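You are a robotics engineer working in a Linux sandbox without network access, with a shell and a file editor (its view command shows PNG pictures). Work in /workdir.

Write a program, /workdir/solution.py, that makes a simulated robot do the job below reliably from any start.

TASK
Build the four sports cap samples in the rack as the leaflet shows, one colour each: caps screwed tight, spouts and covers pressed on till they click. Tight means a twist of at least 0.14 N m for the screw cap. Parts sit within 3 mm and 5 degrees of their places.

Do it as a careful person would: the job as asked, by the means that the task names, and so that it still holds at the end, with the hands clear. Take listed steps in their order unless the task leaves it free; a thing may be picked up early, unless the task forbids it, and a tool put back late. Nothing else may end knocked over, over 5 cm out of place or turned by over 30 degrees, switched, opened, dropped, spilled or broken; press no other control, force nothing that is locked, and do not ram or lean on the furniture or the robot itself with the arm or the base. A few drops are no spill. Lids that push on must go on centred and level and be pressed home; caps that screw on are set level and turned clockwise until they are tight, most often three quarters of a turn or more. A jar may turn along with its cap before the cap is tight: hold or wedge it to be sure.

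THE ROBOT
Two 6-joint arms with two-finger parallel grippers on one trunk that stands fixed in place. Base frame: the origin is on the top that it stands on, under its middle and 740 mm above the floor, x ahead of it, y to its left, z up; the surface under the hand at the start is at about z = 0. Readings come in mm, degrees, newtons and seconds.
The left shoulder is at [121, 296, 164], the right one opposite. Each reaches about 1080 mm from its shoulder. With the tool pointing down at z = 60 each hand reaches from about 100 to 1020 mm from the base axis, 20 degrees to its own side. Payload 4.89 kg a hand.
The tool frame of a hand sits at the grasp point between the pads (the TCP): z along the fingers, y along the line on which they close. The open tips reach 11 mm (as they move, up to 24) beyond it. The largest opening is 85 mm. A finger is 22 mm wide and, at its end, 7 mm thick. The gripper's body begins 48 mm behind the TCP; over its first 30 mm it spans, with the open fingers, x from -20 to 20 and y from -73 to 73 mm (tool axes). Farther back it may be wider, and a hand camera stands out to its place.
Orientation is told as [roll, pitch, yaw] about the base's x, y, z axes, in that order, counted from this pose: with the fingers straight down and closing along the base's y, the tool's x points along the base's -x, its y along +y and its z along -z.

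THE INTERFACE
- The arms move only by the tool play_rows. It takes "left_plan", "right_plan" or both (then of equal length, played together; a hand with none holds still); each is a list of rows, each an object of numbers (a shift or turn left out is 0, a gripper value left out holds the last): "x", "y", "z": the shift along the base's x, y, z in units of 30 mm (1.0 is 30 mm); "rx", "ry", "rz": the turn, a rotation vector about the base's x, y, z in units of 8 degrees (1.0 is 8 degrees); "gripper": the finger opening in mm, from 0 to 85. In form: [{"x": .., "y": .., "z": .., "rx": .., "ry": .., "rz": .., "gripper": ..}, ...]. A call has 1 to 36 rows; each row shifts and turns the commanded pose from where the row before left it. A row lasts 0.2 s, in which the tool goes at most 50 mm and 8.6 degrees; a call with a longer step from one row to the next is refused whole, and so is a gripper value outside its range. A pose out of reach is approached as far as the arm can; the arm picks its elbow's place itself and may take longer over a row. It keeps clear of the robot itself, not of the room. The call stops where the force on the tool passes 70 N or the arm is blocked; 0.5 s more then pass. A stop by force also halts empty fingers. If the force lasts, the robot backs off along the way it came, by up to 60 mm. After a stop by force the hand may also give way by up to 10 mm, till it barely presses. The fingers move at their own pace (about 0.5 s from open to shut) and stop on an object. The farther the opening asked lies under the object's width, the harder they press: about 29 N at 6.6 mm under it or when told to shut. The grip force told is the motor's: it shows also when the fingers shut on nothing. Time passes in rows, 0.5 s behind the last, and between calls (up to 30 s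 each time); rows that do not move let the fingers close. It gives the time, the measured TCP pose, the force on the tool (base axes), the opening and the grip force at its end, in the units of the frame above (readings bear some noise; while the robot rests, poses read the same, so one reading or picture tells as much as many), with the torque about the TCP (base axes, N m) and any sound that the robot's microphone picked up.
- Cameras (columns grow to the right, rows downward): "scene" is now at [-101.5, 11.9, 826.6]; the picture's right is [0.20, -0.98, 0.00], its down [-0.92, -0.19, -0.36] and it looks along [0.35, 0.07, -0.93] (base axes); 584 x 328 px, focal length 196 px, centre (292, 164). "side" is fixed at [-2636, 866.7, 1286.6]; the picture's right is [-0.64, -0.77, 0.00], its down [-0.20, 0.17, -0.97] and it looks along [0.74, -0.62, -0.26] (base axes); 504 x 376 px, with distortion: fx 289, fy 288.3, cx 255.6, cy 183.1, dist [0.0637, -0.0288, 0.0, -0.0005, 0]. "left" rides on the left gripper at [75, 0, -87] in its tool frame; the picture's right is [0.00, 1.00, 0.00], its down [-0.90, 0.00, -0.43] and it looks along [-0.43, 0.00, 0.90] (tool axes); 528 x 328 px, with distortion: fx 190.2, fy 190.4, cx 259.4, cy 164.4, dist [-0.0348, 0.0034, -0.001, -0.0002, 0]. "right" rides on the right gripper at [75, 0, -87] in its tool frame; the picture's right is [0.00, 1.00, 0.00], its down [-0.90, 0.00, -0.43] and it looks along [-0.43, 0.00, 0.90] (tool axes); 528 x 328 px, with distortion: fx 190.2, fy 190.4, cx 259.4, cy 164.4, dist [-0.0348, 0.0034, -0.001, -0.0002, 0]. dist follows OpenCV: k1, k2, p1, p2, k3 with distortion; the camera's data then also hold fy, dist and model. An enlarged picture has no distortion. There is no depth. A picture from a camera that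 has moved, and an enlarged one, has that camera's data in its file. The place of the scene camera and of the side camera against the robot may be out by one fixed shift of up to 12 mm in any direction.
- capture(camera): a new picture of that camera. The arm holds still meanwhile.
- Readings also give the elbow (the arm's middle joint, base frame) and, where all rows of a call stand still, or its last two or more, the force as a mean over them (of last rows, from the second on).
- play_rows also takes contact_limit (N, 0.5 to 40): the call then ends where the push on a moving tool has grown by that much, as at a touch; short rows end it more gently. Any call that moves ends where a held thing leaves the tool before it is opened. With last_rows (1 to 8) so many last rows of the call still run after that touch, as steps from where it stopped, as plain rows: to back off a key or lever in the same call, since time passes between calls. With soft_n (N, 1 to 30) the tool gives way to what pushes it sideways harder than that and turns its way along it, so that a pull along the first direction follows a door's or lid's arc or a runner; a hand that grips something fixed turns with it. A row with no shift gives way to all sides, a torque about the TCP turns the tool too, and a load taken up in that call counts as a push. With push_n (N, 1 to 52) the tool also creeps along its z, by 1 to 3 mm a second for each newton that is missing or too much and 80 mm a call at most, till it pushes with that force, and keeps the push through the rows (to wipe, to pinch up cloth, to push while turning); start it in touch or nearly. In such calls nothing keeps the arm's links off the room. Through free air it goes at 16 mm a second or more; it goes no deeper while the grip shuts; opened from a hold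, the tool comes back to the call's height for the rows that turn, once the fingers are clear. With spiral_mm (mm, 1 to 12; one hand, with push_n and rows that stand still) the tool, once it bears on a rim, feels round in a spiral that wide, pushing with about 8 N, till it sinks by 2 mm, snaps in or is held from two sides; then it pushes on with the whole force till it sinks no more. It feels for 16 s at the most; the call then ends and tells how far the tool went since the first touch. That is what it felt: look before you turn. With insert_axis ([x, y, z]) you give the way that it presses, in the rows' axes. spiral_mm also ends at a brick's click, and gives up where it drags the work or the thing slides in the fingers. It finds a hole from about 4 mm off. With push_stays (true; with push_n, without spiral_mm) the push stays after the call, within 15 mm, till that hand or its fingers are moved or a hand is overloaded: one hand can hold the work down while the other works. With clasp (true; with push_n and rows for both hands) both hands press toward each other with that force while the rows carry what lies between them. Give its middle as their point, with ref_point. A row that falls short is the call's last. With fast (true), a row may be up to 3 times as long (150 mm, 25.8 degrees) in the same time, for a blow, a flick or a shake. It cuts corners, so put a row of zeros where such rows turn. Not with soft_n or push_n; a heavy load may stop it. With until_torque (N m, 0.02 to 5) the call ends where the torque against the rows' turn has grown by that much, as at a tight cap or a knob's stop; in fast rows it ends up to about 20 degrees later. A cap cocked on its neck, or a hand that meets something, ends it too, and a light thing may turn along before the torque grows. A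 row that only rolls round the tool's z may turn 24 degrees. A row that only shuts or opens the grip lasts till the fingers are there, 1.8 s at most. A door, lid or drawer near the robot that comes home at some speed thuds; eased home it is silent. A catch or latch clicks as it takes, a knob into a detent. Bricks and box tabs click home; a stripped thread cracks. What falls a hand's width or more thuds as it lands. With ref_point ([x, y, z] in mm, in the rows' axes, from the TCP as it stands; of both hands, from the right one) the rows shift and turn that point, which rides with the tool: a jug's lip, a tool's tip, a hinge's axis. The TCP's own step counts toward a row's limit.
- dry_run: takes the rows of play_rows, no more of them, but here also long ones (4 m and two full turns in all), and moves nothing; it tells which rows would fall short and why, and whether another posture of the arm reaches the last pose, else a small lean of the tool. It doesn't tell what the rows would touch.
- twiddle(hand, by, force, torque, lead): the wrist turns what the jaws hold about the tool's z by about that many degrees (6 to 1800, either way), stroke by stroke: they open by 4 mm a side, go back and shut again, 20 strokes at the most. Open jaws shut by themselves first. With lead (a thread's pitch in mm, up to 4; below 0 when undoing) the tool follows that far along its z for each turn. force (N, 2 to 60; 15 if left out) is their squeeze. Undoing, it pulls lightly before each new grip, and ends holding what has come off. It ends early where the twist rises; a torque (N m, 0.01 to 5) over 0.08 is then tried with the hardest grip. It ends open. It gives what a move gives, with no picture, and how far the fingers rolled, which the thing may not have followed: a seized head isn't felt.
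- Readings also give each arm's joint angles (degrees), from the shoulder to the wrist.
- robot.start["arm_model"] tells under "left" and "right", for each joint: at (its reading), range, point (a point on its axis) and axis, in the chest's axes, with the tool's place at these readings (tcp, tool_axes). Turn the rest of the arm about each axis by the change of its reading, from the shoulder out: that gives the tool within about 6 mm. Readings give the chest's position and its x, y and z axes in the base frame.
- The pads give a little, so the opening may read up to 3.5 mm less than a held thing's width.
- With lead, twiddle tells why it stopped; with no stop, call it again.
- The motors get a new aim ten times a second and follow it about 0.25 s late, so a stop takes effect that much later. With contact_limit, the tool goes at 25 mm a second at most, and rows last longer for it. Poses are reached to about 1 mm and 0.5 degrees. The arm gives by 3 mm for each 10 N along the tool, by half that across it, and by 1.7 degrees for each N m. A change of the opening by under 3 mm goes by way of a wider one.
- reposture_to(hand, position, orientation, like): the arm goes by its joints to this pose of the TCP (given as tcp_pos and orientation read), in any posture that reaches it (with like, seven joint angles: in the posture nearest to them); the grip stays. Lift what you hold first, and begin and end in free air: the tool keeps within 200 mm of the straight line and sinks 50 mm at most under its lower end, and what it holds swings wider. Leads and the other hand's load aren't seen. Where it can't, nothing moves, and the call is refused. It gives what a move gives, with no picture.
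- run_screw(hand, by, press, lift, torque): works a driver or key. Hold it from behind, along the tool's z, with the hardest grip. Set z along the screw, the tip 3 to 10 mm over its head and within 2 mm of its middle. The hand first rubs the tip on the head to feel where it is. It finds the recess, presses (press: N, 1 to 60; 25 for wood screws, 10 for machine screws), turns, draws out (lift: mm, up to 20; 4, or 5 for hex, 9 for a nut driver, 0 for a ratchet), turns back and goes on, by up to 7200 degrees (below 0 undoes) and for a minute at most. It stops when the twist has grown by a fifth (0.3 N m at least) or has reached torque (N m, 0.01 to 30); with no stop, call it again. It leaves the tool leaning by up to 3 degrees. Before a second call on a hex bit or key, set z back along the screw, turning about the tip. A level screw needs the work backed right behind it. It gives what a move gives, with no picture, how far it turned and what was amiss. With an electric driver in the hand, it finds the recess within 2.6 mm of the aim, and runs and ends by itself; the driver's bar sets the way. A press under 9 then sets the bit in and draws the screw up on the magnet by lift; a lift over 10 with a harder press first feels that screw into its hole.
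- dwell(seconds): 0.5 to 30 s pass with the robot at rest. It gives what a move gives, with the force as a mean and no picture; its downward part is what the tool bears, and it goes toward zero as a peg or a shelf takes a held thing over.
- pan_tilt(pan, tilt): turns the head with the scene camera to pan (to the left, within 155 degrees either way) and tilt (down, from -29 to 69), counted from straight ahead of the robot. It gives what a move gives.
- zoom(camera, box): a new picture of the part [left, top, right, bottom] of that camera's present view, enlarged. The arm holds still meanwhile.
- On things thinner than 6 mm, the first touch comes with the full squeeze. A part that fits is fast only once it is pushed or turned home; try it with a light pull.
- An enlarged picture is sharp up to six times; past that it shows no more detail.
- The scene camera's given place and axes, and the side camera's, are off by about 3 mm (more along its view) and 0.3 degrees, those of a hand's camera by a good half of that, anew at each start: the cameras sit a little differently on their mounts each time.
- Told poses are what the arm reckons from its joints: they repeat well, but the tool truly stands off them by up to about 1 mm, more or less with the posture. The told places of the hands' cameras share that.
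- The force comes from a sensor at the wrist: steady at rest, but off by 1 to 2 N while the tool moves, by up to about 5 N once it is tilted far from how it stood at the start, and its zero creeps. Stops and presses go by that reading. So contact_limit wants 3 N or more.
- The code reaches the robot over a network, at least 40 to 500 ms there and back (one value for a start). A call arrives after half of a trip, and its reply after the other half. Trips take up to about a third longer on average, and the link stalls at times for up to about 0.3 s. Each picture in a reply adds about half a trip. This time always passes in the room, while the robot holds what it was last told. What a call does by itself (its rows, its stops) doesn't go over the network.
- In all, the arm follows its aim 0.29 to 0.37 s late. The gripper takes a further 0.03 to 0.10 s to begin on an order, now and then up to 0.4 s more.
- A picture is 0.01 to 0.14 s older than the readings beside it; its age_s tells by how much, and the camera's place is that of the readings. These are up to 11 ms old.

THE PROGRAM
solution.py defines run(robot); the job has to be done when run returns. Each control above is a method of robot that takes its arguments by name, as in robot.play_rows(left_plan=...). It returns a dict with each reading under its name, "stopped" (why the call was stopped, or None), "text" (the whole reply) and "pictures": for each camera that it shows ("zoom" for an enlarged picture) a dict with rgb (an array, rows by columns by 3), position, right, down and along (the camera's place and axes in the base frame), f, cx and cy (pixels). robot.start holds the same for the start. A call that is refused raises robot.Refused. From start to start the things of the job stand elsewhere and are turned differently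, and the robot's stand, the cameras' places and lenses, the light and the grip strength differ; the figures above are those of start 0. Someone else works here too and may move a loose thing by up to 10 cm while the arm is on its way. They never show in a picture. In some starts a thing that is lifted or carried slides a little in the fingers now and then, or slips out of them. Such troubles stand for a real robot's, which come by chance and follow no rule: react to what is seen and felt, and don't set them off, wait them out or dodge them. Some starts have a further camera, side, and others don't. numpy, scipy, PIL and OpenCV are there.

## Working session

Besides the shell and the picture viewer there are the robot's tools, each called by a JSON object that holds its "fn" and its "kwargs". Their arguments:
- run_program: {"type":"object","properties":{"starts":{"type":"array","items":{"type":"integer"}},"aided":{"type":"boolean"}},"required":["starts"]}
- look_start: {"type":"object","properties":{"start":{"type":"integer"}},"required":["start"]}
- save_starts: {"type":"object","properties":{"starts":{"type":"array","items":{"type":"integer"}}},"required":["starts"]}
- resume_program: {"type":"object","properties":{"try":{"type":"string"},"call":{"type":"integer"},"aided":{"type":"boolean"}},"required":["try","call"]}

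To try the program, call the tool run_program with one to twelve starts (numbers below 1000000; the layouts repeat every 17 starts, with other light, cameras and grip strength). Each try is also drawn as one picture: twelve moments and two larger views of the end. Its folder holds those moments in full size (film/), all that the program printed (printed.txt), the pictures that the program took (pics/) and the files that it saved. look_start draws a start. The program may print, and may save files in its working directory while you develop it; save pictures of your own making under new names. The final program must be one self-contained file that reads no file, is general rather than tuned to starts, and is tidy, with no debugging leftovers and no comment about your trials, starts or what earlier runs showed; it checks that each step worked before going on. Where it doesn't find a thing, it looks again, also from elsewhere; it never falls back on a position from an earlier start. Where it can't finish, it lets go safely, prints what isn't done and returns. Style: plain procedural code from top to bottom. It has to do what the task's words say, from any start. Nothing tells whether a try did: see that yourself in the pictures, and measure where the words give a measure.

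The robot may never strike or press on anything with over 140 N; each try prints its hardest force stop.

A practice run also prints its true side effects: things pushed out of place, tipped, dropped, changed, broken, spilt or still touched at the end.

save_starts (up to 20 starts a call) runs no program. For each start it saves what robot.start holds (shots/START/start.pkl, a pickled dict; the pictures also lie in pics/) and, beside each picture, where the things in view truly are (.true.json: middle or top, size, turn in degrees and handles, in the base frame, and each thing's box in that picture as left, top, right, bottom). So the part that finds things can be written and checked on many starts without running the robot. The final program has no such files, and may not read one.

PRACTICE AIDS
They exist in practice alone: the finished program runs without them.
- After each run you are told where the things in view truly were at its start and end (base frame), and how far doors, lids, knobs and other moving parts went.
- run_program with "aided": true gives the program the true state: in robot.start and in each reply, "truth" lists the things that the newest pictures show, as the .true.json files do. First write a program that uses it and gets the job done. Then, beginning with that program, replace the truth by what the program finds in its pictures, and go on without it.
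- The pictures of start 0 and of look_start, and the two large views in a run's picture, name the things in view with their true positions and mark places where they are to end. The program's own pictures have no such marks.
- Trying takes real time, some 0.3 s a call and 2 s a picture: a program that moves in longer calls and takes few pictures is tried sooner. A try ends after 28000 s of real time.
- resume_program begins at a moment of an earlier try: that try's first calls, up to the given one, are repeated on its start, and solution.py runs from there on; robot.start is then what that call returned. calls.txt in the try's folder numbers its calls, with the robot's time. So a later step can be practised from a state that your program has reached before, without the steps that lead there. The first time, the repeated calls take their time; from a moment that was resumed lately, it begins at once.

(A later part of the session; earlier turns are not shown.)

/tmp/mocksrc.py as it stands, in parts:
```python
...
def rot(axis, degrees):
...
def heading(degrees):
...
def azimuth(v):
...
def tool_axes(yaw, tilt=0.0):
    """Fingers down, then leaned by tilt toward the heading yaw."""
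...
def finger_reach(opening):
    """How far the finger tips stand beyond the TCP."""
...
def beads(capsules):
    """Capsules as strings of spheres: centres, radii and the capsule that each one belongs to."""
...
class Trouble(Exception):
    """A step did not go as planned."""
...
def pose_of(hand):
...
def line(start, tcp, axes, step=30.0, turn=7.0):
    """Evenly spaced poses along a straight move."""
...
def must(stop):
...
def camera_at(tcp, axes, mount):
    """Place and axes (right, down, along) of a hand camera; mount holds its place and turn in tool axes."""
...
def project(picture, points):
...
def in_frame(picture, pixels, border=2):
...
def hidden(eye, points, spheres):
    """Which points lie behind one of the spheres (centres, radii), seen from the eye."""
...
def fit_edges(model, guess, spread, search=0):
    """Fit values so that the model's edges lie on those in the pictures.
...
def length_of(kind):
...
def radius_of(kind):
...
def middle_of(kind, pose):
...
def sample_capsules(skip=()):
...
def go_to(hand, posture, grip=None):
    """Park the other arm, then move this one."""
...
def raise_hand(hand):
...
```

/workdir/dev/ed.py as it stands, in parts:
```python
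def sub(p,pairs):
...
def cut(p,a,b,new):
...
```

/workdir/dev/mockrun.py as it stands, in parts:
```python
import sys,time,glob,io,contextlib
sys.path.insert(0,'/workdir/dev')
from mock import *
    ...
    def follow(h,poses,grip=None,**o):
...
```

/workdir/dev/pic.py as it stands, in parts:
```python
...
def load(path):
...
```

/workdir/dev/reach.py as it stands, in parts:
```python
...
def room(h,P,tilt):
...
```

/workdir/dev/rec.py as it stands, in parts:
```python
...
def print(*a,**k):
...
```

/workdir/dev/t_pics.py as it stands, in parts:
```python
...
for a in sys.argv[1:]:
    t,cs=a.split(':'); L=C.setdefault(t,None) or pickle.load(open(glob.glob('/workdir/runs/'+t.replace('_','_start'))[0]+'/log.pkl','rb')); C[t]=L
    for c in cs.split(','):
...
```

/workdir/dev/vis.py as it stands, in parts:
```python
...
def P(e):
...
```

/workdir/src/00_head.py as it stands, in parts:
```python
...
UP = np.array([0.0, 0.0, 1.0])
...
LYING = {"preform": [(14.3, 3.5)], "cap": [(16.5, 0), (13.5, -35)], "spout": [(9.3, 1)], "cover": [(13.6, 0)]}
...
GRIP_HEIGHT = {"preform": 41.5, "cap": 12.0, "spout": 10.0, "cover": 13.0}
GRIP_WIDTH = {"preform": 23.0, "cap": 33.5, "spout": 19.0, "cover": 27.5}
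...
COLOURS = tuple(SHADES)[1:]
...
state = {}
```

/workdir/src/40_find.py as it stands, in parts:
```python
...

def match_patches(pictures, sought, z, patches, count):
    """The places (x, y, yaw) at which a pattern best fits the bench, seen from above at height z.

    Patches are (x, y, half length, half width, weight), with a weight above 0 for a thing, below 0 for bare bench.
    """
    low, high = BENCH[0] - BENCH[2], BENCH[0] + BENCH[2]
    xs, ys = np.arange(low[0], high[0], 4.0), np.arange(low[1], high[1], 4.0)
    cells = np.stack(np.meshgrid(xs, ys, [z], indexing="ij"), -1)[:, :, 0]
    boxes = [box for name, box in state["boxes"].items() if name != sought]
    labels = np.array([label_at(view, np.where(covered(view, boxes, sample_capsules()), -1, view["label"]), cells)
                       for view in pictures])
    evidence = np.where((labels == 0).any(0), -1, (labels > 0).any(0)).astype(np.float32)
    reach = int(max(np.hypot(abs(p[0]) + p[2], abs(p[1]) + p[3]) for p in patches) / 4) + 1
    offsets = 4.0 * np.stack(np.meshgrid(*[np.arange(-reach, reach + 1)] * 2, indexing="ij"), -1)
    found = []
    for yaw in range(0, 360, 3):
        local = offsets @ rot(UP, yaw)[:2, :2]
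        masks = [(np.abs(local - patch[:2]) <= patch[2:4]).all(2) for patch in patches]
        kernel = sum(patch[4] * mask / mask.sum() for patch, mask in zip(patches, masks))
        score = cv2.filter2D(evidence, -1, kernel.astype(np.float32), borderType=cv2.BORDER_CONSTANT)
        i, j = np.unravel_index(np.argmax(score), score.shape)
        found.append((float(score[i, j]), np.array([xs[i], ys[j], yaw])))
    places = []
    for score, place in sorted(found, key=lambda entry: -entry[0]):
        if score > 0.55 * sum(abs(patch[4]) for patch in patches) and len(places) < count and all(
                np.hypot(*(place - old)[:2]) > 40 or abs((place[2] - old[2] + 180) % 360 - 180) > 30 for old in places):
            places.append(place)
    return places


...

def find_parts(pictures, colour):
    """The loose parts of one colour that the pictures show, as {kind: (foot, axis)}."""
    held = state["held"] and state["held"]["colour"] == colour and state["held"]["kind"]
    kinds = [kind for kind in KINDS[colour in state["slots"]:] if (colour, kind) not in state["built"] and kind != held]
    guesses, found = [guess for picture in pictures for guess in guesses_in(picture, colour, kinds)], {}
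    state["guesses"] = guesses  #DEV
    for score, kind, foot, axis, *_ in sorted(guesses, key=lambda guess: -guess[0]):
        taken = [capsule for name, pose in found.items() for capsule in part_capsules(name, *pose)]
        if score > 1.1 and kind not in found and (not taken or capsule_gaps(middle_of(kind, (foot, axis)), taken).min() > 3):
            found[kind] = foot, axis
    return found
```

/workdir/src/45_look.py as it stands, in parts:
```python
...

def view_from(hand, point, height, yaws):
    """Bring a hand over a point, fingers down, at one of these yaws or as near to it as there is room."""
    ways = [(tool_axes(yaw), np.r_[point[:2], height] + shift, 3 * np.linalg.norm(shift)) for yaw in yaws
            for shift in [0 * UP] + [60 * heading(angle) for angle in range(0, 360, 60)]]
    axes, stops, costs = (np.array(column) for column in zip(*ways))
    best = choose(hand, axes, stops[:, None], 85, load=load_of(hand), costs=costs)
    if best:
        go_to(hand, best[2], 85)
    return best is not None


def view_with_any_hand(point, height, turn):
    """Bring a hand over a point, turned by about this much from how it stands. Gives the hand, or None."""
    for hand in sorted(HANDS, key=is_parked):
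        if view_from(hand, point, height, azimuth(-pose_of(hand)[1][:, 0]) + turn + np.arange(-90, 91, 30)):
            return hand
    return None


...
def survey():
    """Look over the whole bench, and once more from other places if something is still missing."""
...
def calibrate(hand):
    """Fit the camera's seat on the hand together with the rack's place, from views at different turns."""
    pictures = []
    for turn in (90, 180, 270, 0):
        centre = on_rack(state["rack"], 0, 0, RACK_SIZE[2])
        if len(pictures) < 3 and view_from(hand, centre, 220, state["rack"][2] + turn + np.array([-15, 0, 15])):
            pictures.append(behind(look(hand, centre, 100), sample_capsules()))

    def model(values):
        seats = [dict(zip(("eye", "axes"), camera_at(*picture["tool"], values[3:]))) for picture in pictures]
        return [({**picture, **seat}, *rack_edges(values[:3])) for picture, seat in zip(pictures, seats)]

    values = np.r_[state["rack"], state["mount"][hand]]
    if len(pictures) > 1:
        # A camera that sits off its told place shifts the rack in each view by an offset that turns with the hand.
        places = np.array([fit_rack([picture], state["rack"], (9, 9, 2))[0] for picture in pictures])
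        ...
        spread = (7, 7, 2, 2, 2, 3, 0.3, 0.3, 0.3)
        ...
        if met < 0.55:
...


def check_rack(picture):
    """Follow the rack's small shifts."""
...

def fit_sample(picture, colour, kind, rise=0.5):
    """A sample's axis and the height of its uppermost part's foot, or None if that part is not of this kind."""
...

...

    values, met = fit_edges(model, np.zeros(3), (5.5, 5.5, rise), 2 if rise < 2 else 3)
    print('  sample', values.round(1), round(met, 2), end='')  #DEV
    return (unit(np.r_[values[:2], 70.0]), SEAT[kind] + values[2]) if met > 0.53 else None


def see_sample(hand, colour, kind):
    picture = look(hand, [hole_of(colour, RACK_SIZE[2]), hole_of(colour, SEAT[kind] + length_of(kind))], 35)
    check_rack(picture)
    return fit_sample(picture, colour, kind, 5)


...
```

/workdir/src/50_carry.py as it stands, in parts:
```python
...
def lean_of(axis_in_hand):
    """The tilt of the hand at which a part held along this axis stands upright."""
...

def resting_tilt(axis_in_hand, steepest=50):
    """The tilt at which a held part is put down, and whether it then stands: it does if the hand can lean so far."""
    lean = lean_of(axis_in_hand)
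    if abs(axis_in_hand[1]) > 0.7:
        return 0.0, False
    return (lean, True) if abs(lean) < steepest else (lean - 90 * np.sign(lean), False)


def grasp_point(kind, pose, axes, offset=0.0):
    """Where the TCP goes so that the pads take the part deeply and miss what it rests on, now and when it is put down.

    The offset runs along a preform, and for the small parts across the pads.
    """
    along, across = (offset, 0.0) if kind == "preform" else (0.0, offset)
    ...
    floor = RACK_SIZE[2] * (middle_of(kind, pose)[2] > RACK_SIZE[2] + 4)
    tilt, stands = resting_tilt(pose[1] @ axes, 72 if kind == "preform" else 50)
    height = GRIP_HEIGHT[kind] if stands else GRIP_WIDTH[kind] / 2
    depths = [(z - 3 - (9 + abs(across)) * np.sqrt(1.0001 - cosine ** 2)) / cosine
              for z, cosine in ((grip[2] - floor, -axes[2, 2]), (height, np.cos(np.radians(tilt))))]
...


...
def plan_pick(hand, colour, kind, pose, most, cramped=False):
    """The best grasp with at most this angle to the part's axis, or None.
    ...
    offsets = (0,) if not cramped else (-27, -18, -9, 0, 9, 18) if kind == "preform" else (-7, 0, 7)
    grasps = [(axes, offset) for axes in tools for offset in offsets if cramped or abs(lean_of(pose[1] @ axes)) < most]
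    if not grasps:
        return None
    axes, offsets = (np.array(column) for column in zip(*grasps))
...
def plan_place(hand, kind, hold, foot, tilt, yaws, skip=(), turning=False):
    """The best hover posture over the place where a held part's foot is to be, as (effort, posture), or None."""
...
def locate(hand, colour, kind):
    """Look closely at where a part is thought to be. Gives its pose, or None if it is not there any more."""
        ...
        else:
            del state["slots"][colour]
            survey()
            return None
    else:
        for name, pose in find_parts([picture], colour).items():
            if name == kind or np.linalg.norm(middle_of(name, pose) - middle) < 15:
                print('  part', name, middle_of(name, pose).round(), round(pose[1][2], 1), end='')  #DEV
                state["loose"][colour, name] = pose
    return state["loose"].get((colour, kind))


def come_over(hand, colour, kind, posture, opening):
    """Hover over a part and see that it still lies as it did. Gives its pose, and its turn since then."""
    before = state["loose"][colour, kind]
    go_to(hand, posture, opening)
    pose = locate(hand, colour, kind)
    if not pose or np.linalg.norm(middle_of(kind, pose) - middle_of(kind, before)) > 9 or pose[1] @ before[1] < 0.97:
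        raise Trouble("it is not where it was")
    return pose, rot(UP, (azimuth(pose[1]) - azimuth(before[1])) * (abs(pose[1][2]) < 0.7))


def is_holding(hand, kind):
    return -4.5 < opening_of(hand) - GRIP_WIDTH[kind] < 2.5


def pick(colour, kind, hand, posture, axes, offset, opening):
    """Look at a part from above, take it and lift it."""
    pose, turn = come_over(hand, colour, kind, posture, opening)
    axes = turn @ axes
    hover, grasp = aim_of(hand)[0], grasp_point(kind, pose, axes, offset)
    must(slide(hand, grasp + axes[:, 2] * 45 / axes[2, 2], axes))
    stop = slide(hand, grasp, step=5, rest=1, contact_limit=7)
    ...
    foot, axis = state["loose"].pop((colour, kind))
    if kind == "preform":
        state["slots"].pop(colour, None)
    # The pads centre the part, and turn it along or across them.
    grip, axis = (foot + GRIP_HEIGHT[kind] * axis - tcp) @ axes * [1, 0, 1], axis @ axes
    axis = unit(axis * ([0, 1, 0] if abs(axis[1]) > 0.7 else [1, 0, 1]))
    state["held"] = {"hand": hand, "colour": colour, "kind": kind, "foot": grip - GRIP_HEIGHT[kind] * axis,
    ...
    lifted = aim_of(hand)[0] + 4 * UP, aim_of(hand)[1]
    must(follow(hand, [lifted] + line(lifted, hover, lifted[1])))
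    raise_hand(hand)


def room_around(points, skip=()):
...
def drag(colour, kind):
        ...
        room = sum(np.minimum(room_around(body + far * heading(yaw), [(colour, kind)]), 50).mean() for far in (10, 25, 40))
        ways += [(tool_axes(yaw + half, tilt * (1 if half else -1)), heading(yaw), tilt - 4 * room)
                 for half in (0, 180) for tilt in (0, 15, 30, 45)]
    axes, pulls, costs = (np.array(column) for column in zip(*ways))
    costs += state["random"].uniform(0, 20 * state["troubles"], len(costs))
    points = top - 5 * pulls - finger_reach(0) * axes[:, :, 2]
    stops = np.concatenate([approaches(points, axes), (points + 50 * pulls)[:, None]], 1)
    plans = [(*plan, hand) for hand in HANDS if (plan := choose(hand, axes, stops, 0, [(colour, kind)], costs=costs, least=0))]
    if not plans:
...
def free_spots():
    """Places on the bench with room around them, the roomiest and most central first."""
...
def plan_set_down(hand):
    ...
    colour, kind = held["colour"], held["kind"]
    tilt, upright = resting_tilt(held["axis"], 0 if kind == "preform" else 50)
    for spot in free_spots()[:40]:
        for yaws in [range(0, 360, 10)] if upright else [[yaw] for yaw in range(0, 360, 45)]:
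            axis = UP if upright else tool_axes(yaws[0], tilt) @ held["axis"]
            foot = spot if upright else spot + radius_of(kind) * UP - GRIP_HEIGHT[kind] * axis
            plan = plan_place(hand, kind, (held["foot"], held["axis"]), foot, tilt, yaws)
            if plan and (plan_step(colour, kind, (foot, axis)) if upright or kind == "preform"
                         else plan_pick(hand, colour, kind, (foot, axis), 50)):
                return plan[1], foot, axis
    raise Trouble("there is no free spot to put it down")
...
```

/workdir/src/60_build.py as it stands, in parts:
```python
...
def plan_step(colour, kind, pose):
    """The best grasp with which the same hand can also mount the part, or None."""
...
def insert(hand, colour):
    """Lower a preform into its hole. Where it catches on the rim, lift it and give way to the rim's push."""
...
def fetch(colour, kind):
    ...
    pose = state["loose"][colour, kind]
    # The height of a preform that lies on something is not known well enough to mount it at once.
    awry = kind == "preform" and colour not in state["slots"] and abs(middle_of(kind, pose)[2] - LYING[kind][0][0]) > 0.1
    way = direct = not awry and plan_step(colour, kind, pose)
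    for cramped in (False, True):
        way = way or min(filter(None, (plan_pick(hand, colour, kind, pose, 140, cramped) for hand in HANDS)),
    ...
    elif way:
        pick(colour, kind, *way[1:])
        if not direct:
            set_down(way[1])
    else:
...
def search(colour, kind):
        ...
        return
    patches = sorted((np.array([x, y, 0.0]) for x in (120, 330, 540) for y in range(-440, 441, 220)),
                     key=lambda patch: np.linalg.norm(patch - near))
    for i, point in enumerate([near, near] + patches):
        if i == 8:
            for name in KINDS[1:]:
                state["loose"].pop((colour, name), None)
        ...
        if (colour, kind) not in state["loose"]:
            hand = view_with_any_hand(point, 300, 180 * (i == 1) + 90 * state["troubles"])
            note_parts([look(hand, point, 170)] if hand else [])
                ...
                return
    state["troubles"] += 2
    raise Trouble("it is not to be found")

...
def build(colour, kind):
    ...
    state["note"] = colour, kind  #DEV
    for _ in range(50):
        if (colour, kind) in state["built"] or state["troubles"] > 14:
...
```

View /workdir/pics/m.png

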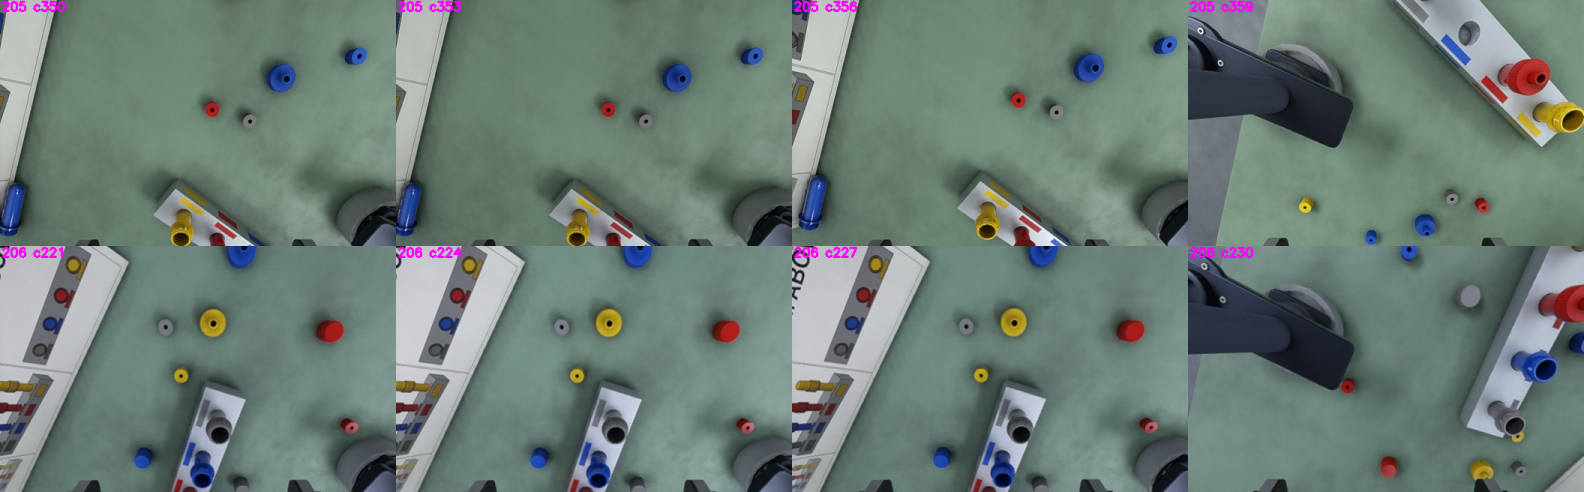

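```bash
cd /workdir; export OMP_NUM_THREADS=1 OPENBLAS_NUM_THREADS=1; cat > /tmp/e5.py <<'E'
import sys; sys.path.insert(0,'dev')
from ed import *
cut('50_carry.py','def resting_tilt(','def grasp_point','''def resting_tilt(axis_in_hand, steepest=50):
    """The tilt at which a held part is put down, and how it then rests.

    It stands (1) if the hand can lean so far. Else it lies (0) or stays upside down (-1).
    """
    lean = lean_of(axis_in_hand)
    if abs(axis_in_hand[1]) > 0.7:
        return 0.0, 0
    quarters = int(abs(lean) >= steepest) + int(abs(lean) > 141)
    return lean - 90 * quarters * np.sign(lean), 1 - quarters


''')
sub('50_carry.py',[
('''    tilt, stands = resting_tilt(pose[1] @ axes, 72 if kind == "preform" else 50)
    height = GRIP_HEIGHT[kind] if stands else GRIP_WIDTH[kind] / 2
''','''    tilt, rests = resting_tilt(pose[1] @ axes, 72 if kind == "preform" else 50)
    height = {1: GRIP_HEIGHT[kind], 0: GRIP_WIDTH[kind] / 2, -1: length_of(kind) - GRIP_HEIGHT[kind]}[rests]
'''),
('''    grasps = [(axes, offset) for axes in tools for offset in offsets if cramped or abs(lean_of(pose[1] @ axes)) < most]
''','''    grasps = [(axes, offset) for axes in tools for offset in offsets
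              if abs(lean_of(pose[1] @ axes)) < most or (cramped and kind != "preform")]
'''),
('''        for name, pose in find_parts([picture], colour).items():
            if name == kind or np.linalg.norm(middle_of(name, pose) - middle) < 15:
                print('  part', name, middle_of(name, pose).round(), round(pose[1][2], 1), end='')  #DEV
                state["loose"][colour, name] = pose
''','''        for shade in COLOURS:
            for name, pose in find_parts([picture], shade, 1.1 if shade == colour else 1.45).items():
                if (shade, name) == (colour, kind) or in_frame(picture, project(picture, middle_of(name, pose)), 50):
                    print('  ', shade, name, middle_of(name, pose).round(), round(pose[1][2], 1), end='')  #DEV
                    state["loose"][shade, name] = pose
'''),
('''    tilt, upright = resting_tilt(held["axis"], 0 if kind == "preform" else 50)
    for spot in free_spots()[:40]:
        for yaws in [range(0, 360, 10)] if upright else [[yaw] for yaw in range(0, 360, 45)]:
            axis = UP if upright else tool_axes(yaws[0], tilt) @ held["axis"]
            foot = spot if upright else spot + radius_of(kind) * UP - GRIP_HEIGHT[kind] * axis
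            plan = plan_place(hand, kind, (held["foot"], held["axis"]), foot, tilt, yaws)
            if plan and (plan_step(colour, kind, (foot, axis)) if upright or kind == "preform"
                         else plan_pick(hand, colour, kind, (foot, axis), 50)):
''','''    tilt, rests = resting_tilt(held["axis"], 0 if kind == "preform" else 50)
    for spot in free_spots()[:40]:
        for yaws in [range(0, 360, 10)] if rests else [[yaw] for yaw in range(0, 360, 45)]:
            axis = rests * UP if rests else tool_axes(yaws[0], tilt) @ held["axis"]
            foot = spot + (length_of(kind) if rests else 2 * radius_of(kind)) / 2 * UP - length_of(kind) / 2 * axis
            plan = plan_place(hand, kind, (held["foot"], held["axis"]), foot, tilt, yaws)
            if plan and (plan_step(colour, kind, (foot, axis)) if rests == 1 or kind == "preform"
                         else plan_pick(hand, colour, kind, (foot, axis), 50 - 90 * rests)):
'''),
('''def pick(colour, kind, hand, posture, axes, offset, opening):
    """Look at a part from above, take it and lift it."""''','''def pick(colour, kind, hand, posture, axes, offset, opening):
    """Look at a part from above, take it and lift it. Gives the pose that it had."""'''),
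('''    must(follow(hand, [lifted] + line(lifted, hover, lifted[1])))
    raise_hand(hand)
''','''    must(follow(hand, [lifted] + line(lifted, hover, lifted[1])))
    raise_hand(hand)
    return pose
'''),
('''        ways += [(tool_axes(yaw + half, tilt * (1 if half else -1)), heading(yaw), tilt - 4 * room)
                 for half in (0, 180) for tilt in (0, 15, 30, 45)]
    axes, pulls, costs = (np.array(column) for column in zip(*ways))
''','''        ways += [(tool_axes(yaw + half, tilt * (1 if half else -1)), heading(yaw), top + ahead * heading(yaw),
                  tilt + 4 * ahead - 4 * room) for half in (0, 180) for tilt in (0, 20, 40) for ahead in (-5, 1, 7)]
    axes, pulls, touches, costs = (np.array(column) for column in zip(*ways))
'''),
("    points = top - 5 * pulls - finger_reach(0) * axes[:, :, 2]\n","    points = touches - finger_reach(0) * axes[:, :, 2]\n"),
("costs=costs, least=0))]","costs=costs, least=-4))]"),
])
cut('50_carry.py','def come_over(','def is_holding','''def come_over(hand, colour, kind, posture, opening):
    """Hover over a part and see that it and its neighbours lie as they did. Gives its pose, and its turn since."""
    before = dict(state["loose"])
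    go_to(hand, posture, opening)
    was = before[colour, kind]
    if not locate(hand, colour, kind) and state["troubles"] and sample_capsules():
        # A part that was found beside a sample may be hidden by it from here.
        centres, radii, _ = beads(sample_capsules())
        eye = camera_at(*pose_of(hand), state["mount"][hand])[0]
        if hidden(eye, middle_of(kind, was)[None], (centres, radii + 8))[0]:
            state["loose"][colour, kind] = was
    if (colour, kind) not in state["loose"] or any(
            key not in before or np.linalg.norm(middle_of(key[1], pose) - middle_of(key[1], before[key])) > 9
            or pose[1] @ before[key][1] < 0.97 for key, pose in state["loose"].items()):
        raise Trouble("things are not where they were")
    pose = state["loose"][colour, kind]
    return pose, rot(UP, (azimuth(pose[1]) - azimuth(was[1])) * (abs(pose[1][2]) < 0.7))


''')
sub('50_carry.py',[('''            del state["slots"][colour]
            survey()
            return None
''','''            del state["slots"][colour]
            survey()
            raise Trouble("it is not in its slot")
''')])
sub('40_find.py',[("def find_parts(pictures, colour):","def find_parts(pictures, colour, least=1.1):"),("if score > 1.1 and","if score > least and")])
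cut('60_build.py','    # The height of a preform that lies on something','    for cramped in (False','''    way = direct = plan_step(colour, kind, pose)
''')
sub('60_build.py',[
('''        pick(colour, kind, *way[1:])
        if not direct:
''','''        cradled = colour in state["slots"]
        height = middle_of(kind, pick(colour, kind, *way[1:]))[2]
        # The height of a preform that lay on something is not known well enough to mount it at once.
        if not direct or (kind == "preform" and not cradled and abs(height - LYING[kind][0][0]) > 2.5):
'''),
('''    if kind == "preform":
        well_held = resting_tilt(held["axis"], 72)[1]
    else:
        well_held = resting_tilt(held["axis"], 8)[1] and abs(held["foot"][0]) < 4
''','''    if kind == "preform":
        well_held = resting_tilt(held["axis"], 72)[1] == 1
    else:
        well_held = resting_tilt(held["axis"], 8)[1] == 1 and abs(held["foot"][0]) < 4
'''),
('''for x in (120, 330, 540) for y in range(-440, 441, 220)),''','''for x in (110, 300, 490, 680) for y in range(-440, 441, 220)),'''),
("        if i == 8:\n","        if i == 10:\n"),
("180 * (i == 1) + 90 * state[\"troubles\"])","150 * (i == 1) + 100 * (state[\"troubles\"] - 1) * (i == 0))"),
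("    state[\"troubles\"] += 2\n","    state[\"troubles\"] += 4\n"),
("for _ in range(50):","for _ in range(36):"),
])
sub('45_look.py',[
('''def view_from(hand, point, height, yaws):
    """Bring a hand over a point, fingers down, at one of these yaws or as near to it as there is room."""
    ways = [(tool_axes(yaw), np.r_[point[:2], height] + shift, 3 * np.linalg.norm(shift)) for yaw in yaws
            for shift in [0 * UP] + [60 * heading(angle) for angle in range(0, 360, 60)]]
''','''def view_from(hand, point, height, yaw, leeway):
    """Bring a hand over a point, fingers down, at this yaw, or as near to that as there is room."""
    shifts = [0 * UP] + [60 * heading(angle) for angle in range(0, 360, 60)]
    ways = [(tool_axes(yaw + turn), np.r_[point[:2], height] + shift, 3 * np.linalg.norm(shift) + 1.5 * abs(turn))
            for turn in range(-leeway, leeway + 1, 15) for shift in shifts]
'''),
("azimuth(-pose_of(hand)[1][:, 0]) + turn + np.arange(-90, 91, 30)):","azimuth(-pose_of(hand)[1][:, 0]) + turn, 120):"),
('state["rack"][2] + turn + np.array([-15, 0, 15])):','state["rack"][2] + turn, 15):'),
('''def fit_sample(picture, colour, kind, rise=0.5):''','''def fit_sample(picture, colour, kind, seated=True):'''),
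('''    values, met = fit_edges(model, np.zeros(3), (5.5, 5.5, rise), 2 if rise < 2 else 3)
''','''    if seated:
        values, met = fit_edges(model, np.zeros(3), (5.5, 5.5, 0.5), 2)
    else:
        values, met = max((fit_edges(model, (0, 0, z), (5.5, 5.5, 4), 3) for z in (0, 7)), key=lambda fit: fit[1])
'''),
("fit_sample(picture, colour, kind, 5)","fit_sample(picture, colour, kind, False)"),
])
E
python3 /tmp/e5.py; cat > /tmp/t.py <<'E'
import sys,time,copy,json,collections; sys.path.insert(0,'/workdir/dev')
from vis import *
import io,contextlib
R=collections.defaultdict(list)
for d in ('runs/033_start201','runs/033_start208','runs/033_start204'):
    L=pickle.load(open(d+'/log.pkl','rb'))
    for e in L:
        if e['tag'][2]=='see_sample' and len(R[e['tag'][3],e['note'][1]])<14:
            c,k=e['note']; state.update(copy.deepcopy(e['state'])); p0=e['reply']['pictures']['zoom']; p=P(dict(e,pic=dict(p0,rgb=cv2.imdecode(p0['rgb'],1)))); b=io.StringIO()
            with contextlib.redirect_stdout(b): check_rack(p); b.truncate(0); b.seek(0); fit_sample(p,c,k,False)
            t=b.getvalue(); v=[float(a) for a in t[t.index('[')+1:t.index(']')].split()]; m=float(t[t.index(']')+1:].split()[0])
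            R[e['tag'][3],k].append('%.0f/%.2f'%(v[2],m))
for k in sorted(R): print(k,' '.join(R[k]))
E
python3 /tmp/t.py & python3 dev/mockrun.py 0 9 | cut -c1-300; wait
```

```text
('fasten', 'cap') -0/0.70 -1/0.68 -1/0.62 -1/0.73 -1/0.74 -1/0.76 -0/0.74 -1/0.68 -1/0.70
('fasten', 'cover') 1/0.73 1/0.75 1/0.69 1/0.69 1/0.70 1/0.73 -0/0.70 1/0.80 1/0.74
('fasten', 'preform') -1/0.72 -1/0.70 -0/0.71 -0/0.71 -1/0.76 -0/0.76 -1/0.67 -1/0.75 -0/0.80 -1/0.85 -1/0.82
('fasten', 'spout') -0/0.83 -0/0.69 -1/0.65 1/0.81 -0/0.75 0/0.91 -1/0.73 -0/0.72 1/0.75
('retake', 'cap') -6/0.36 8/0.31 8/0.31 7/0.24 -7/0.42 -1/0.32 -8/0.41 -8/0.32 -5/0.34 -8/0.37 -7/0.42 -7/0.44 -8/0.39 0/0.32
('retake', 'cover') 16/0.42 8/0.39 5/0.38
('retake', 'preform') 10/0.13 -1/0.23
('retake', 'spout') -4/0.25 -1/0.24 -4/0.20 -2/0.24 -2/0.25 -6/0.23 -2/0.24 8/0.29
All four samples are built.
start 0 clock 763 calls 339 cpu 8 L L L L L 342 312 12 L 336 318 12 L 156 156 156 156 30 12 L 48 126 126 126 126 102 12 L L L L L R R R
All four samples are built.
start 9 clock 772 calls 338 cpu 9 L L L L L 336 318 12 L 336 318 12 (move left cap) L 336 318 12 (move left cap) L 336 318 12 L L L L L L L (move left cover) L
```

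```bash
cd /workdir && ls && wc -l src/* && cat build.sh && cat src/00_head.py src/10_arm.py
```

```text
build.sh
dev
mont.py
pics
runs
shots
solution.py
src
start0
   78 src/00_head.py
  184 src/10_arm.py
  184 src/20_motion.py
  199 src/30_picture.py
  125 src/35_world.py
  279 src/40_find.py
  182 src/45_look.py
  252 src/50_carry.py
  382 src/60_build.py
 1865 total
#!/bin/bash
# ./build.sh dev [extra.py] | final
cd /workdir
python3 - "$@" <<'P'
import sys,glob,re
parts=[open(f).read().rstrip()+'\n' for f in sorted(glob.glob('src/*.py'))]
s='\n\n'.join(parts)
if sys.argv[1]=='final':
    s=''.join(l for l in s.splitlines(True) if not l.rstrip().endswith('#DEV'))
else:
    s=''.join(l.replace('print(','dprint(') if l.rstrip().endswith('#DEV') else l for l in s.splitlines(True))
    s+=open('dev/rec.py').read()
    for f in sys.argv[2:]: s+='\n'+open(f).read()
open('solution.py','w').write(s); compile(s,'solution.py','exec'); print(len(s.splitlines()),'lines')
P
"""Build the four sports cap samples in the rack: preforms, then screw caps, spouts and dust covers.

Everything is found with the hand cameras. Lengths are in mm, angles in degrees, in the robot's base frame.
"""
import cv2
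import numpy as np
from scipy import ndimage
from scipy.spatial.transform import Rotation

# The robot. Capsules are (end, end, radius), boxes are (centre, axes, half size).
UP = np.array([0.0, 0.0, 1.0])
FINGERS_DOWN = np.diag([-1.0, 1.0, -1.0])
HANDS = ("right", "left")
ARM_BASE = np.array([60.0, -420.0, 164.0])
MIRROR = {"right": np.ones(3), "left": np.array([1.0, -1.0, 1.0])}
CLOCKWISE = {"right": 1, "left": -1}
JOINT_LOW = np.array([-170.0, -95, 15, -66, 10, -175])
JOINT_HIGH = np.array([170.0, 112, 164, 273, 170, 175])
JOINT_SWEEP = np.array([1, 1, 1, 0.6, 0.6, 0.3])
ARM_MARGIN = 35
SHOULDER_RADIUS = 74
SHOULDER_SWEEP = 240
PARKED = np.array([[-155.0, -15, 68, 53, 90, 0], [90.0, -15, 45, 30, 90, 0]])
MAST = [((0, 0, 0), (0, 0, 50), 55), ((-100, 0, 110), (40, 0, 110), 35),
        ((0, 0, 120), (-150, 0, 740), 25), ((-130, 0, 740), (-110, 0, 840), 90)]
BENCH = (np.array([330.0, 0, 0]), np.eye(3), np.array([430.0, 640, 10]))
WALL = (np.array([1250.0, 0, 0]), np.eye(3), np.array([500.0, 3000, 3000]))

# Hand places (x, y, yaw) from which the cameras see the whole bench past the arms, and a second set.
SURVEYS = ([("right", 400, -400, -90), ("right", 500, 150, 0), ("right", 150, 50, 0), ("right", 300, 150, 90),
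            ("left", 300, -250, -90), ("left", 350, 450, 90)],
           [("left", 400, 350, 90), ("left", 150, -100, 0), ("right", 300, 300, 120), ("right", 300, -100, 90),
            ("right", 500, -150, 0), ("right", 350, -500, -90)])
SURVEY_HEIGHT = 400
SURVEY_BOX = (115, 0, 405, 180)
TRAVEL_FLOOR = 135

# The parts as (height, radius) outlines of solids of revolution, and the circles that show as edges on them.
KINDS = ("preform", "cap", "spout", "cover")
PROFILE = {"preform": [(0, 0), (0.9, 4.3), (3.3, 8), (7, 10.4), (11.3, 11.25), (74, 11.25), (74, 16.5),
                       (76, 16.5), (76, 12.5), (79, 12.5), (80, 13.6), (90, 13.6), (93, 12.3)],
           "cap": [(0, 16.75), (17.8, 16.75), (19, 15.65), (19, 6), (33, 6), (34, 5.1)],
           "spout": [(0, 8.9), (10, 8.9), (10, 8), (12, 8), (12, 9.5), (17.4, 9.5), (18, 9.05)],
           "cover": [(0, 13.85), (21.5, 12.95), (24, 11.5)]}
OUTLINE = {**PROFILE, "preform": [(0.9, 4.3), (4, 8.6), (11, 11.25), (74, 11.25), (75, 16.5), (77, 12.5), (93, 13.6)]}
RIMS = {"preform": [(74, 16.5), (76, 16.5), (93, 12.3), (93, 10.7)],
        "cap": [(0, 16.6), (0, 14.3), (19, 15.65), (34, 5.1), (34, 3.85)],
        "spout": [(0, 8.9), (0, 6.5), (18, 9.05), (18, 2.75)],
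        "cover": [(0, 13.85), (0, 11.7), (24, 11.5)]}
# How a part can lie on the bench: the height of its middle and the rise of its axis.
LYING = {"preform": [(14.3, 3.5)], "cap": [(16.5, 0), (13.5, -35)], "spout": [(9.3, 1)], "cover": [(13.6, 0)]}
SEAT = {"preform": 8.0, "cap": 85.0, "spout": 104.0, "cover": 104.0}
GRIP_HEIGHT = {"preform": 41.5, "cap": 12.0, "spout": 10.0, "cover": 13.0}
GRIP_WIDTH = {"preform": 23.0, "cap": 33.5, "spout": 19.0, "cover": 27.5}
PITCH = 3.0
TIGHT = 0.17

# The rack, the cradle in which the preforms lie, and the leaflet. PIVOT is the height about which a sample rocks.
PIVOT = 31.0
RACK_SIZE = np.array([270.0, 56.0, 42.0])
HOLES = (-99.0, -33.0, 33.0, 99.0)
HOLE_RADIUS = 12.0
TAG_SIZE = np.array([40.0, 9.0, 42.0])
TAG_SIDE = -21.0
CRADLE_SIZE = np.array([200.0, 100.0, 4.0])
CRADLE_HEIGHT = 24.0
SLOTS = (-75.0, -25.0, 25.0, 75.0)
RAILS = (-26.0, 20.0)
LEAFLET_SIZE = np.array([100.0, 420.0, 300.0])
LEAFLET_LEAN = 27

# Colours as log red and log blue over green, counted from the bench's own colour.
SHADES = {"bench": (0, 0), "grey": (0.1, 0.085), "blue": (-0.08, 0.5), "red": (0.6, 0.13), "yellow": (0.22, -0.4)}
COLOURS = tuple(SHADES)[1:]

BORDER = 100

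state = {}
# ---------------------------------------------------------------- arm geometry

def rot(axis, degrees):
    return Rotation.from_rotvec(np.radians(degrees) * unit(axis)).as_matrix()


def unit(v):
    v = np.asarray(v, float)
    return v / np.maximum(np.linalg.norm(v, axis=-1, keepdims=True), 1e-9)


def heading(degrees):
    return np.array([np.cos(np.radians(degrees)), np.sin(np.radians(degrees)), 0.0])


def azimuth(v):
    return float(np.degrees(np.arctan2(v[1], v[0])))


def tool_axes(yaw, tilt=0.0):
    """Fingers down, then leaned by tilt toward the heading yaw."""
    return rot(UP, yaw) @ rot([0, 1, 0], -tilt) @ FINGERS_DOWN


def forward(hand, joints):
    """Joint centres and tool pose for rows of six joint angles. The left arm mirrors the right one."""
    a = np.radians(np.atleast_2d(joints)).T
    u = np.stack([np.cos(a[0]), np.sin(a[0]), 0 * a[0]], 1)
    v = np.cross(UP, u)

    def in_plane(angle):
        return np.sin(angle)[:, None] * u + np.cos(angle)[:, None] * UP

    pitch = a[1] + a[2] - a[3] + np.pi / 2
    f = {"base": ARM_BASE + 0 * u, "v": v, "w": in_plane(pitch)}
    f["shoulder"] = f["base"] + 138 * v
    f["elbow_out"] = f["shoulder"] + 425 * in_plane(a[1])
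    f["elbow"] = f["elbow_out"] - 131 * v
    f["wrist1"] = f["elbow"] + 392 * in_plane(a[1] + a[2])
    f["wrist2"] = f["wrist1"] + 127 * v
    f["wrist3"] = f["wrist2"] + 100 * f["w"]
    f["z"] = in_plane(pitch + np.pi / 2) * np.sin(a[4])[:, None] + v * np.cos(a[4])[:, None]
    f["x"] = -f["w"] * np.cos(a[5])[:, None] - np.cross(f["z"], f["w"]) * np.sin(a[5])[:, None]
    f["tcp"] = f["wrist3"] + 242 * f["z"]
    f = {name: value * MIRROR[hand] for name, value in f.items()}
    f["axes"] = np.stack([f["x"], np.cross(f["z"], f["x"]), f["z"]], 2)
    return f


def inverse(hand, tcp, axes):
    """Joint angles for tool poses; nan if out of reach."""
    axes = np.reshape(axes, (-1, 3, 3))
    centre = np.atleast_2d(tcp) * MIRROR[hand] - 242 * axes[:, :, 2] * MIRROR[hand] - ARM_BASE
    z = axes[:, :, 2] * MIRROR[hand] + 0 * centre
    x = axes[:, :, 0] * MIRROR[hand] + 0 * centre
    with np.errstate(invalid="ignore", divide="ignore"):
        pan = np.arctan2(centre[:, 1], centre[:, 0]) - np.arcsin(134 / np.hypot(centre[:, 0], centre[:, 1]))
        u = np.stack([np.cos(pan), np.sin(pan), 0 * pan], 1)
        v = np.cross(UP, u)
        bend = np.arccos(np.clip((z * v).sum(1), -1, 1))
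        w = np.cross((z - v * np.cos(bend)[:, None]) / np.sin(bend)[:, None], v)
        out, high = ((centre - 100 * w) * u).sum(1), (centre - 100 * w)[:, 2]
        elbow = np.arccos((out ** 2 + high ** 2 - 425 ** 2 - 392 ** 2) / (2 * 425 * 392))
        lift = np.arctan2(out, high) - np.arctan2(392 * np.sin(elbow), 425 + 392 * np.cos(elbow))
        pitch = lift + elbow + np.pi / 2 - np.arctan2((w * u).sum(1), w[:, 2])
        roll = np.arctan2(-(np.cross(z, w) * x).sum(1), -(w * x).sum(1))
        middle = (JOINT_LOW + JOINT_HIGH) / 2
        return (np.degrees(np.stack([pan, lift, elbow, pitch, bend, roll], 1)) - middle + 180) % 360 - 180 + middle


def finger_reach(opening):
    """How far the finger tips stand beyond the TCP."""
    return 24.3 - 13 * (min(max(opening, 0), 85) / 85) ** 2.6


def hand_capsules(opening):
    """The gripper as (end, end, radius) in tool axes."""
    y, z = opening / 2, finger_reach(opening)
    knuckle = -63 - 0.3 * opening
    parts = [((0, -24, -85), (0, 24, -85), 22), ((0, 0, -68), (0, 0, -68), 21),
             ((81, 0, -100), (81, 0, -100), 19), ((45, 0, -118), (62, 0, -110), 9),
             ((-42, 0, -97), (-42, 0, -108), 19)]
    for side in (-1, 1):
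        parts.append(((0, side * (y + 25), z - 48), (0, side * 62, knuckle), 11))
        parts.append(((0, side * (y + 12), z - 44), (0, side * (y + 12), z - 44), 13))
        for x in (-1, 1):
            parts.append(((5 * x, side * (y + 6), z - 6), (5 * x, side * (y + 6), z - 36), 6.5))
            parts.append(((12 * x, side * (y + 8), z - 58), (12 * x, side * 14, -78), 7))
    return parts


def link_capsules(f):
    """The arm's links as (end, end, radius), from the column to the gripper's body."""
    return [(f["base"] - 140 * UP, f["base"] + 20 * UP, 62),
            (f["shoulder"] - 100 * f["v"], f["shoulder"] + 20 * f["v"], 60),
            (0.9 * f["shoulder"] + 0.1 * f["elbow_out"], f["elbow_out"], 50),
            (f["elbow"] + 10 * f["v"], f["elbow"] + 140 * f["v"], 57),
            (f["elbow"], f["wrist1"], 40),
            (f["wrist1"] - 20 * f["v"], f["wrist1"] + 120 * f["v"], 40),
            (f["wrist2"] - 10 * f["w"], f["wrist2"] + 110 * f["w"], 40),
            (f["wrist3"] - 20 * f["z"], f["tcp"] - 178 * f["z"], 40),
            (f["tcp"] - 160 * f["z"], f["tcp"] - 118 * f["z"], 40)]


def arm_capsules(hand, joints, opening):
    """Links and gripper of one arm in one posture, in the base frame."""
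    f = forward(hand, joints)
    tcp, axes = f["tcp"][0], f["axes"][0]
    return ([(a[0], b[0], r) for a, b, r in link_capsules(f)]
            + [(tcp + axes @ a, tcp + axes @ b, r) for a, b, r in hand_capsules(opening)])


def beads(capsules):
    """Capsules as strings of spheres: centres, radii and the capsule that each one belongs to."""
    centres, radii, owner = [], [], []
    for i, (a, b, r) in enumerate(capsules):
        a, b = np.asarray(a, float), np.asarray(b, float)
        length = np.nanmax(np.r_[np.linalg.norm(np.atleast_2d(b - a), axis=1), 0])
        for t in np.linspace(0, 1, int(np.ceil(length / (1.1 * r))) + 1):
            centres.append(a + t * (b - a))
            radii.append(r)
            owner.append(i)
    return np.stack(centres, -2), np.array(radii, float), np.array(owner)


def capsule_gaps(points, capsules):
    """Distance from each point to each capsule's surface."""
    a, b, r = (np.array(column, np.float32) for column in zip(*capsules))
    p = points.reshape(-1, 3).astype(np.float32)
    d = b - a
    dd = (d * d).sum(1) + 1e-6
    along = p @ d.T - (a * d).sum(1)
    t = np.clip(along / dd, 0, 1)
    square = (p * p).sum(1)[:, None] - 2 * (p @ a.T) + (a * a).sum(1) - t * (2 * along - t * dd)
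    return (np.sqrt(np.maximum(square, 0)) - r).reshape(points.shape[:-1] + (len(r),))


def box_gap(points, box):
    centre, axes, half = box
    d = np.abs((points - centre) @ axes) - half
    return np.linalg.norm(np.maximum(d, 0), axis=-1) + np.minimum(d.max(-1), 0)


def clearance(hand, joints, opening, scene, load=()):
    """The least room, in mm, that the arm and its load have in each posture; below 0 it may not stand there."""
    joints = np.atleast_2d(joints)
    room = np.full(len(joints), -99.0)
    with np.errstate(invalid="ignore"):
        valid = ((joints > JOINT_LOW + 3) & (joints < JOINT_HIGH - 3)).all(1)
    for first in range(0, valid.sum(), 150):
        rows = np.flatnonzero(valid)[first:first + 150]
        f = forward(hand, joints[rows])
        links = link_capsules(f)
        link_centres, link_radii, link_owner = beads(links[1:])
        local, hand_radii, _ = beads(hand_capsules(opening) + list(load))
        centres = np.concatenate([link_centres, f["tcp"][:, None] + local @ f["axes"].transpose(0, 2, 1)], 1)
        radii = np.r_[link_radii, hand_radii]
        owner = np.r_[link_owner + 1, np.full(len(hand_radii), len(links))]
        is_link = owner < len(links) - 1

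        gap = centres[..., 2] - scene["floor"] * (owner >= 4)
        gap = np.minimum(gap, capsule_gaps(centres, scene["capsules"]).min(-1))
        for box in scene["boxes"]:
            gap = np.minimum(gap, box_gap(centres, box))
        # The shoulder's place is known best, so it may pass closer than the other links.
        gap = np.where(owner == 1, 4 * (gap - SHOULDER_RADIUS), gap - radii - 6 * is_link)
        if scene["arm"]:
            other = capsule_gaps(centres, scene["arm"])
            gap = np.minimum(gap, other[..., :len(links) - 1].min(-1) - radii - ARM_MARGIN)
            gap = np.minimum(gap, other[..., len(links) - 1:].min(-1) - radii - ARM_MARGIN * is_link)

        # The controller refuses postures that bring the wrist or the hand near the arm's own shoulder.
        outer = owner >= 5
        own = np.full((len(rows), outer.sum()), 999.0)
        for a, b, r in links[:3]:
            d = (b - a)[:, None]
            rel = centres[:, outer] - a[:, None]
            t = np.clip((rel * d).sum(2) / (d * d).sum(2), 0, 1)
            own = np.minimum(own, np.linalg.norm(rel - t[..., None] * d, axis=2) - r)
        own = (own - radii[outer] - np.where(is_link[outer], 43, 36)).min(1)
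        # Rows cannot steer a wrist that stands right over the column.
        aside = 3 * (np.hypot(*(f["wrist3"] - f["base"])[:, :2].T) - 141)
        room[rows] = np.min([gap.min(1), aside, np.where(own < 0, own - 2, 16 + 2 * own)], 0)
    return room
```

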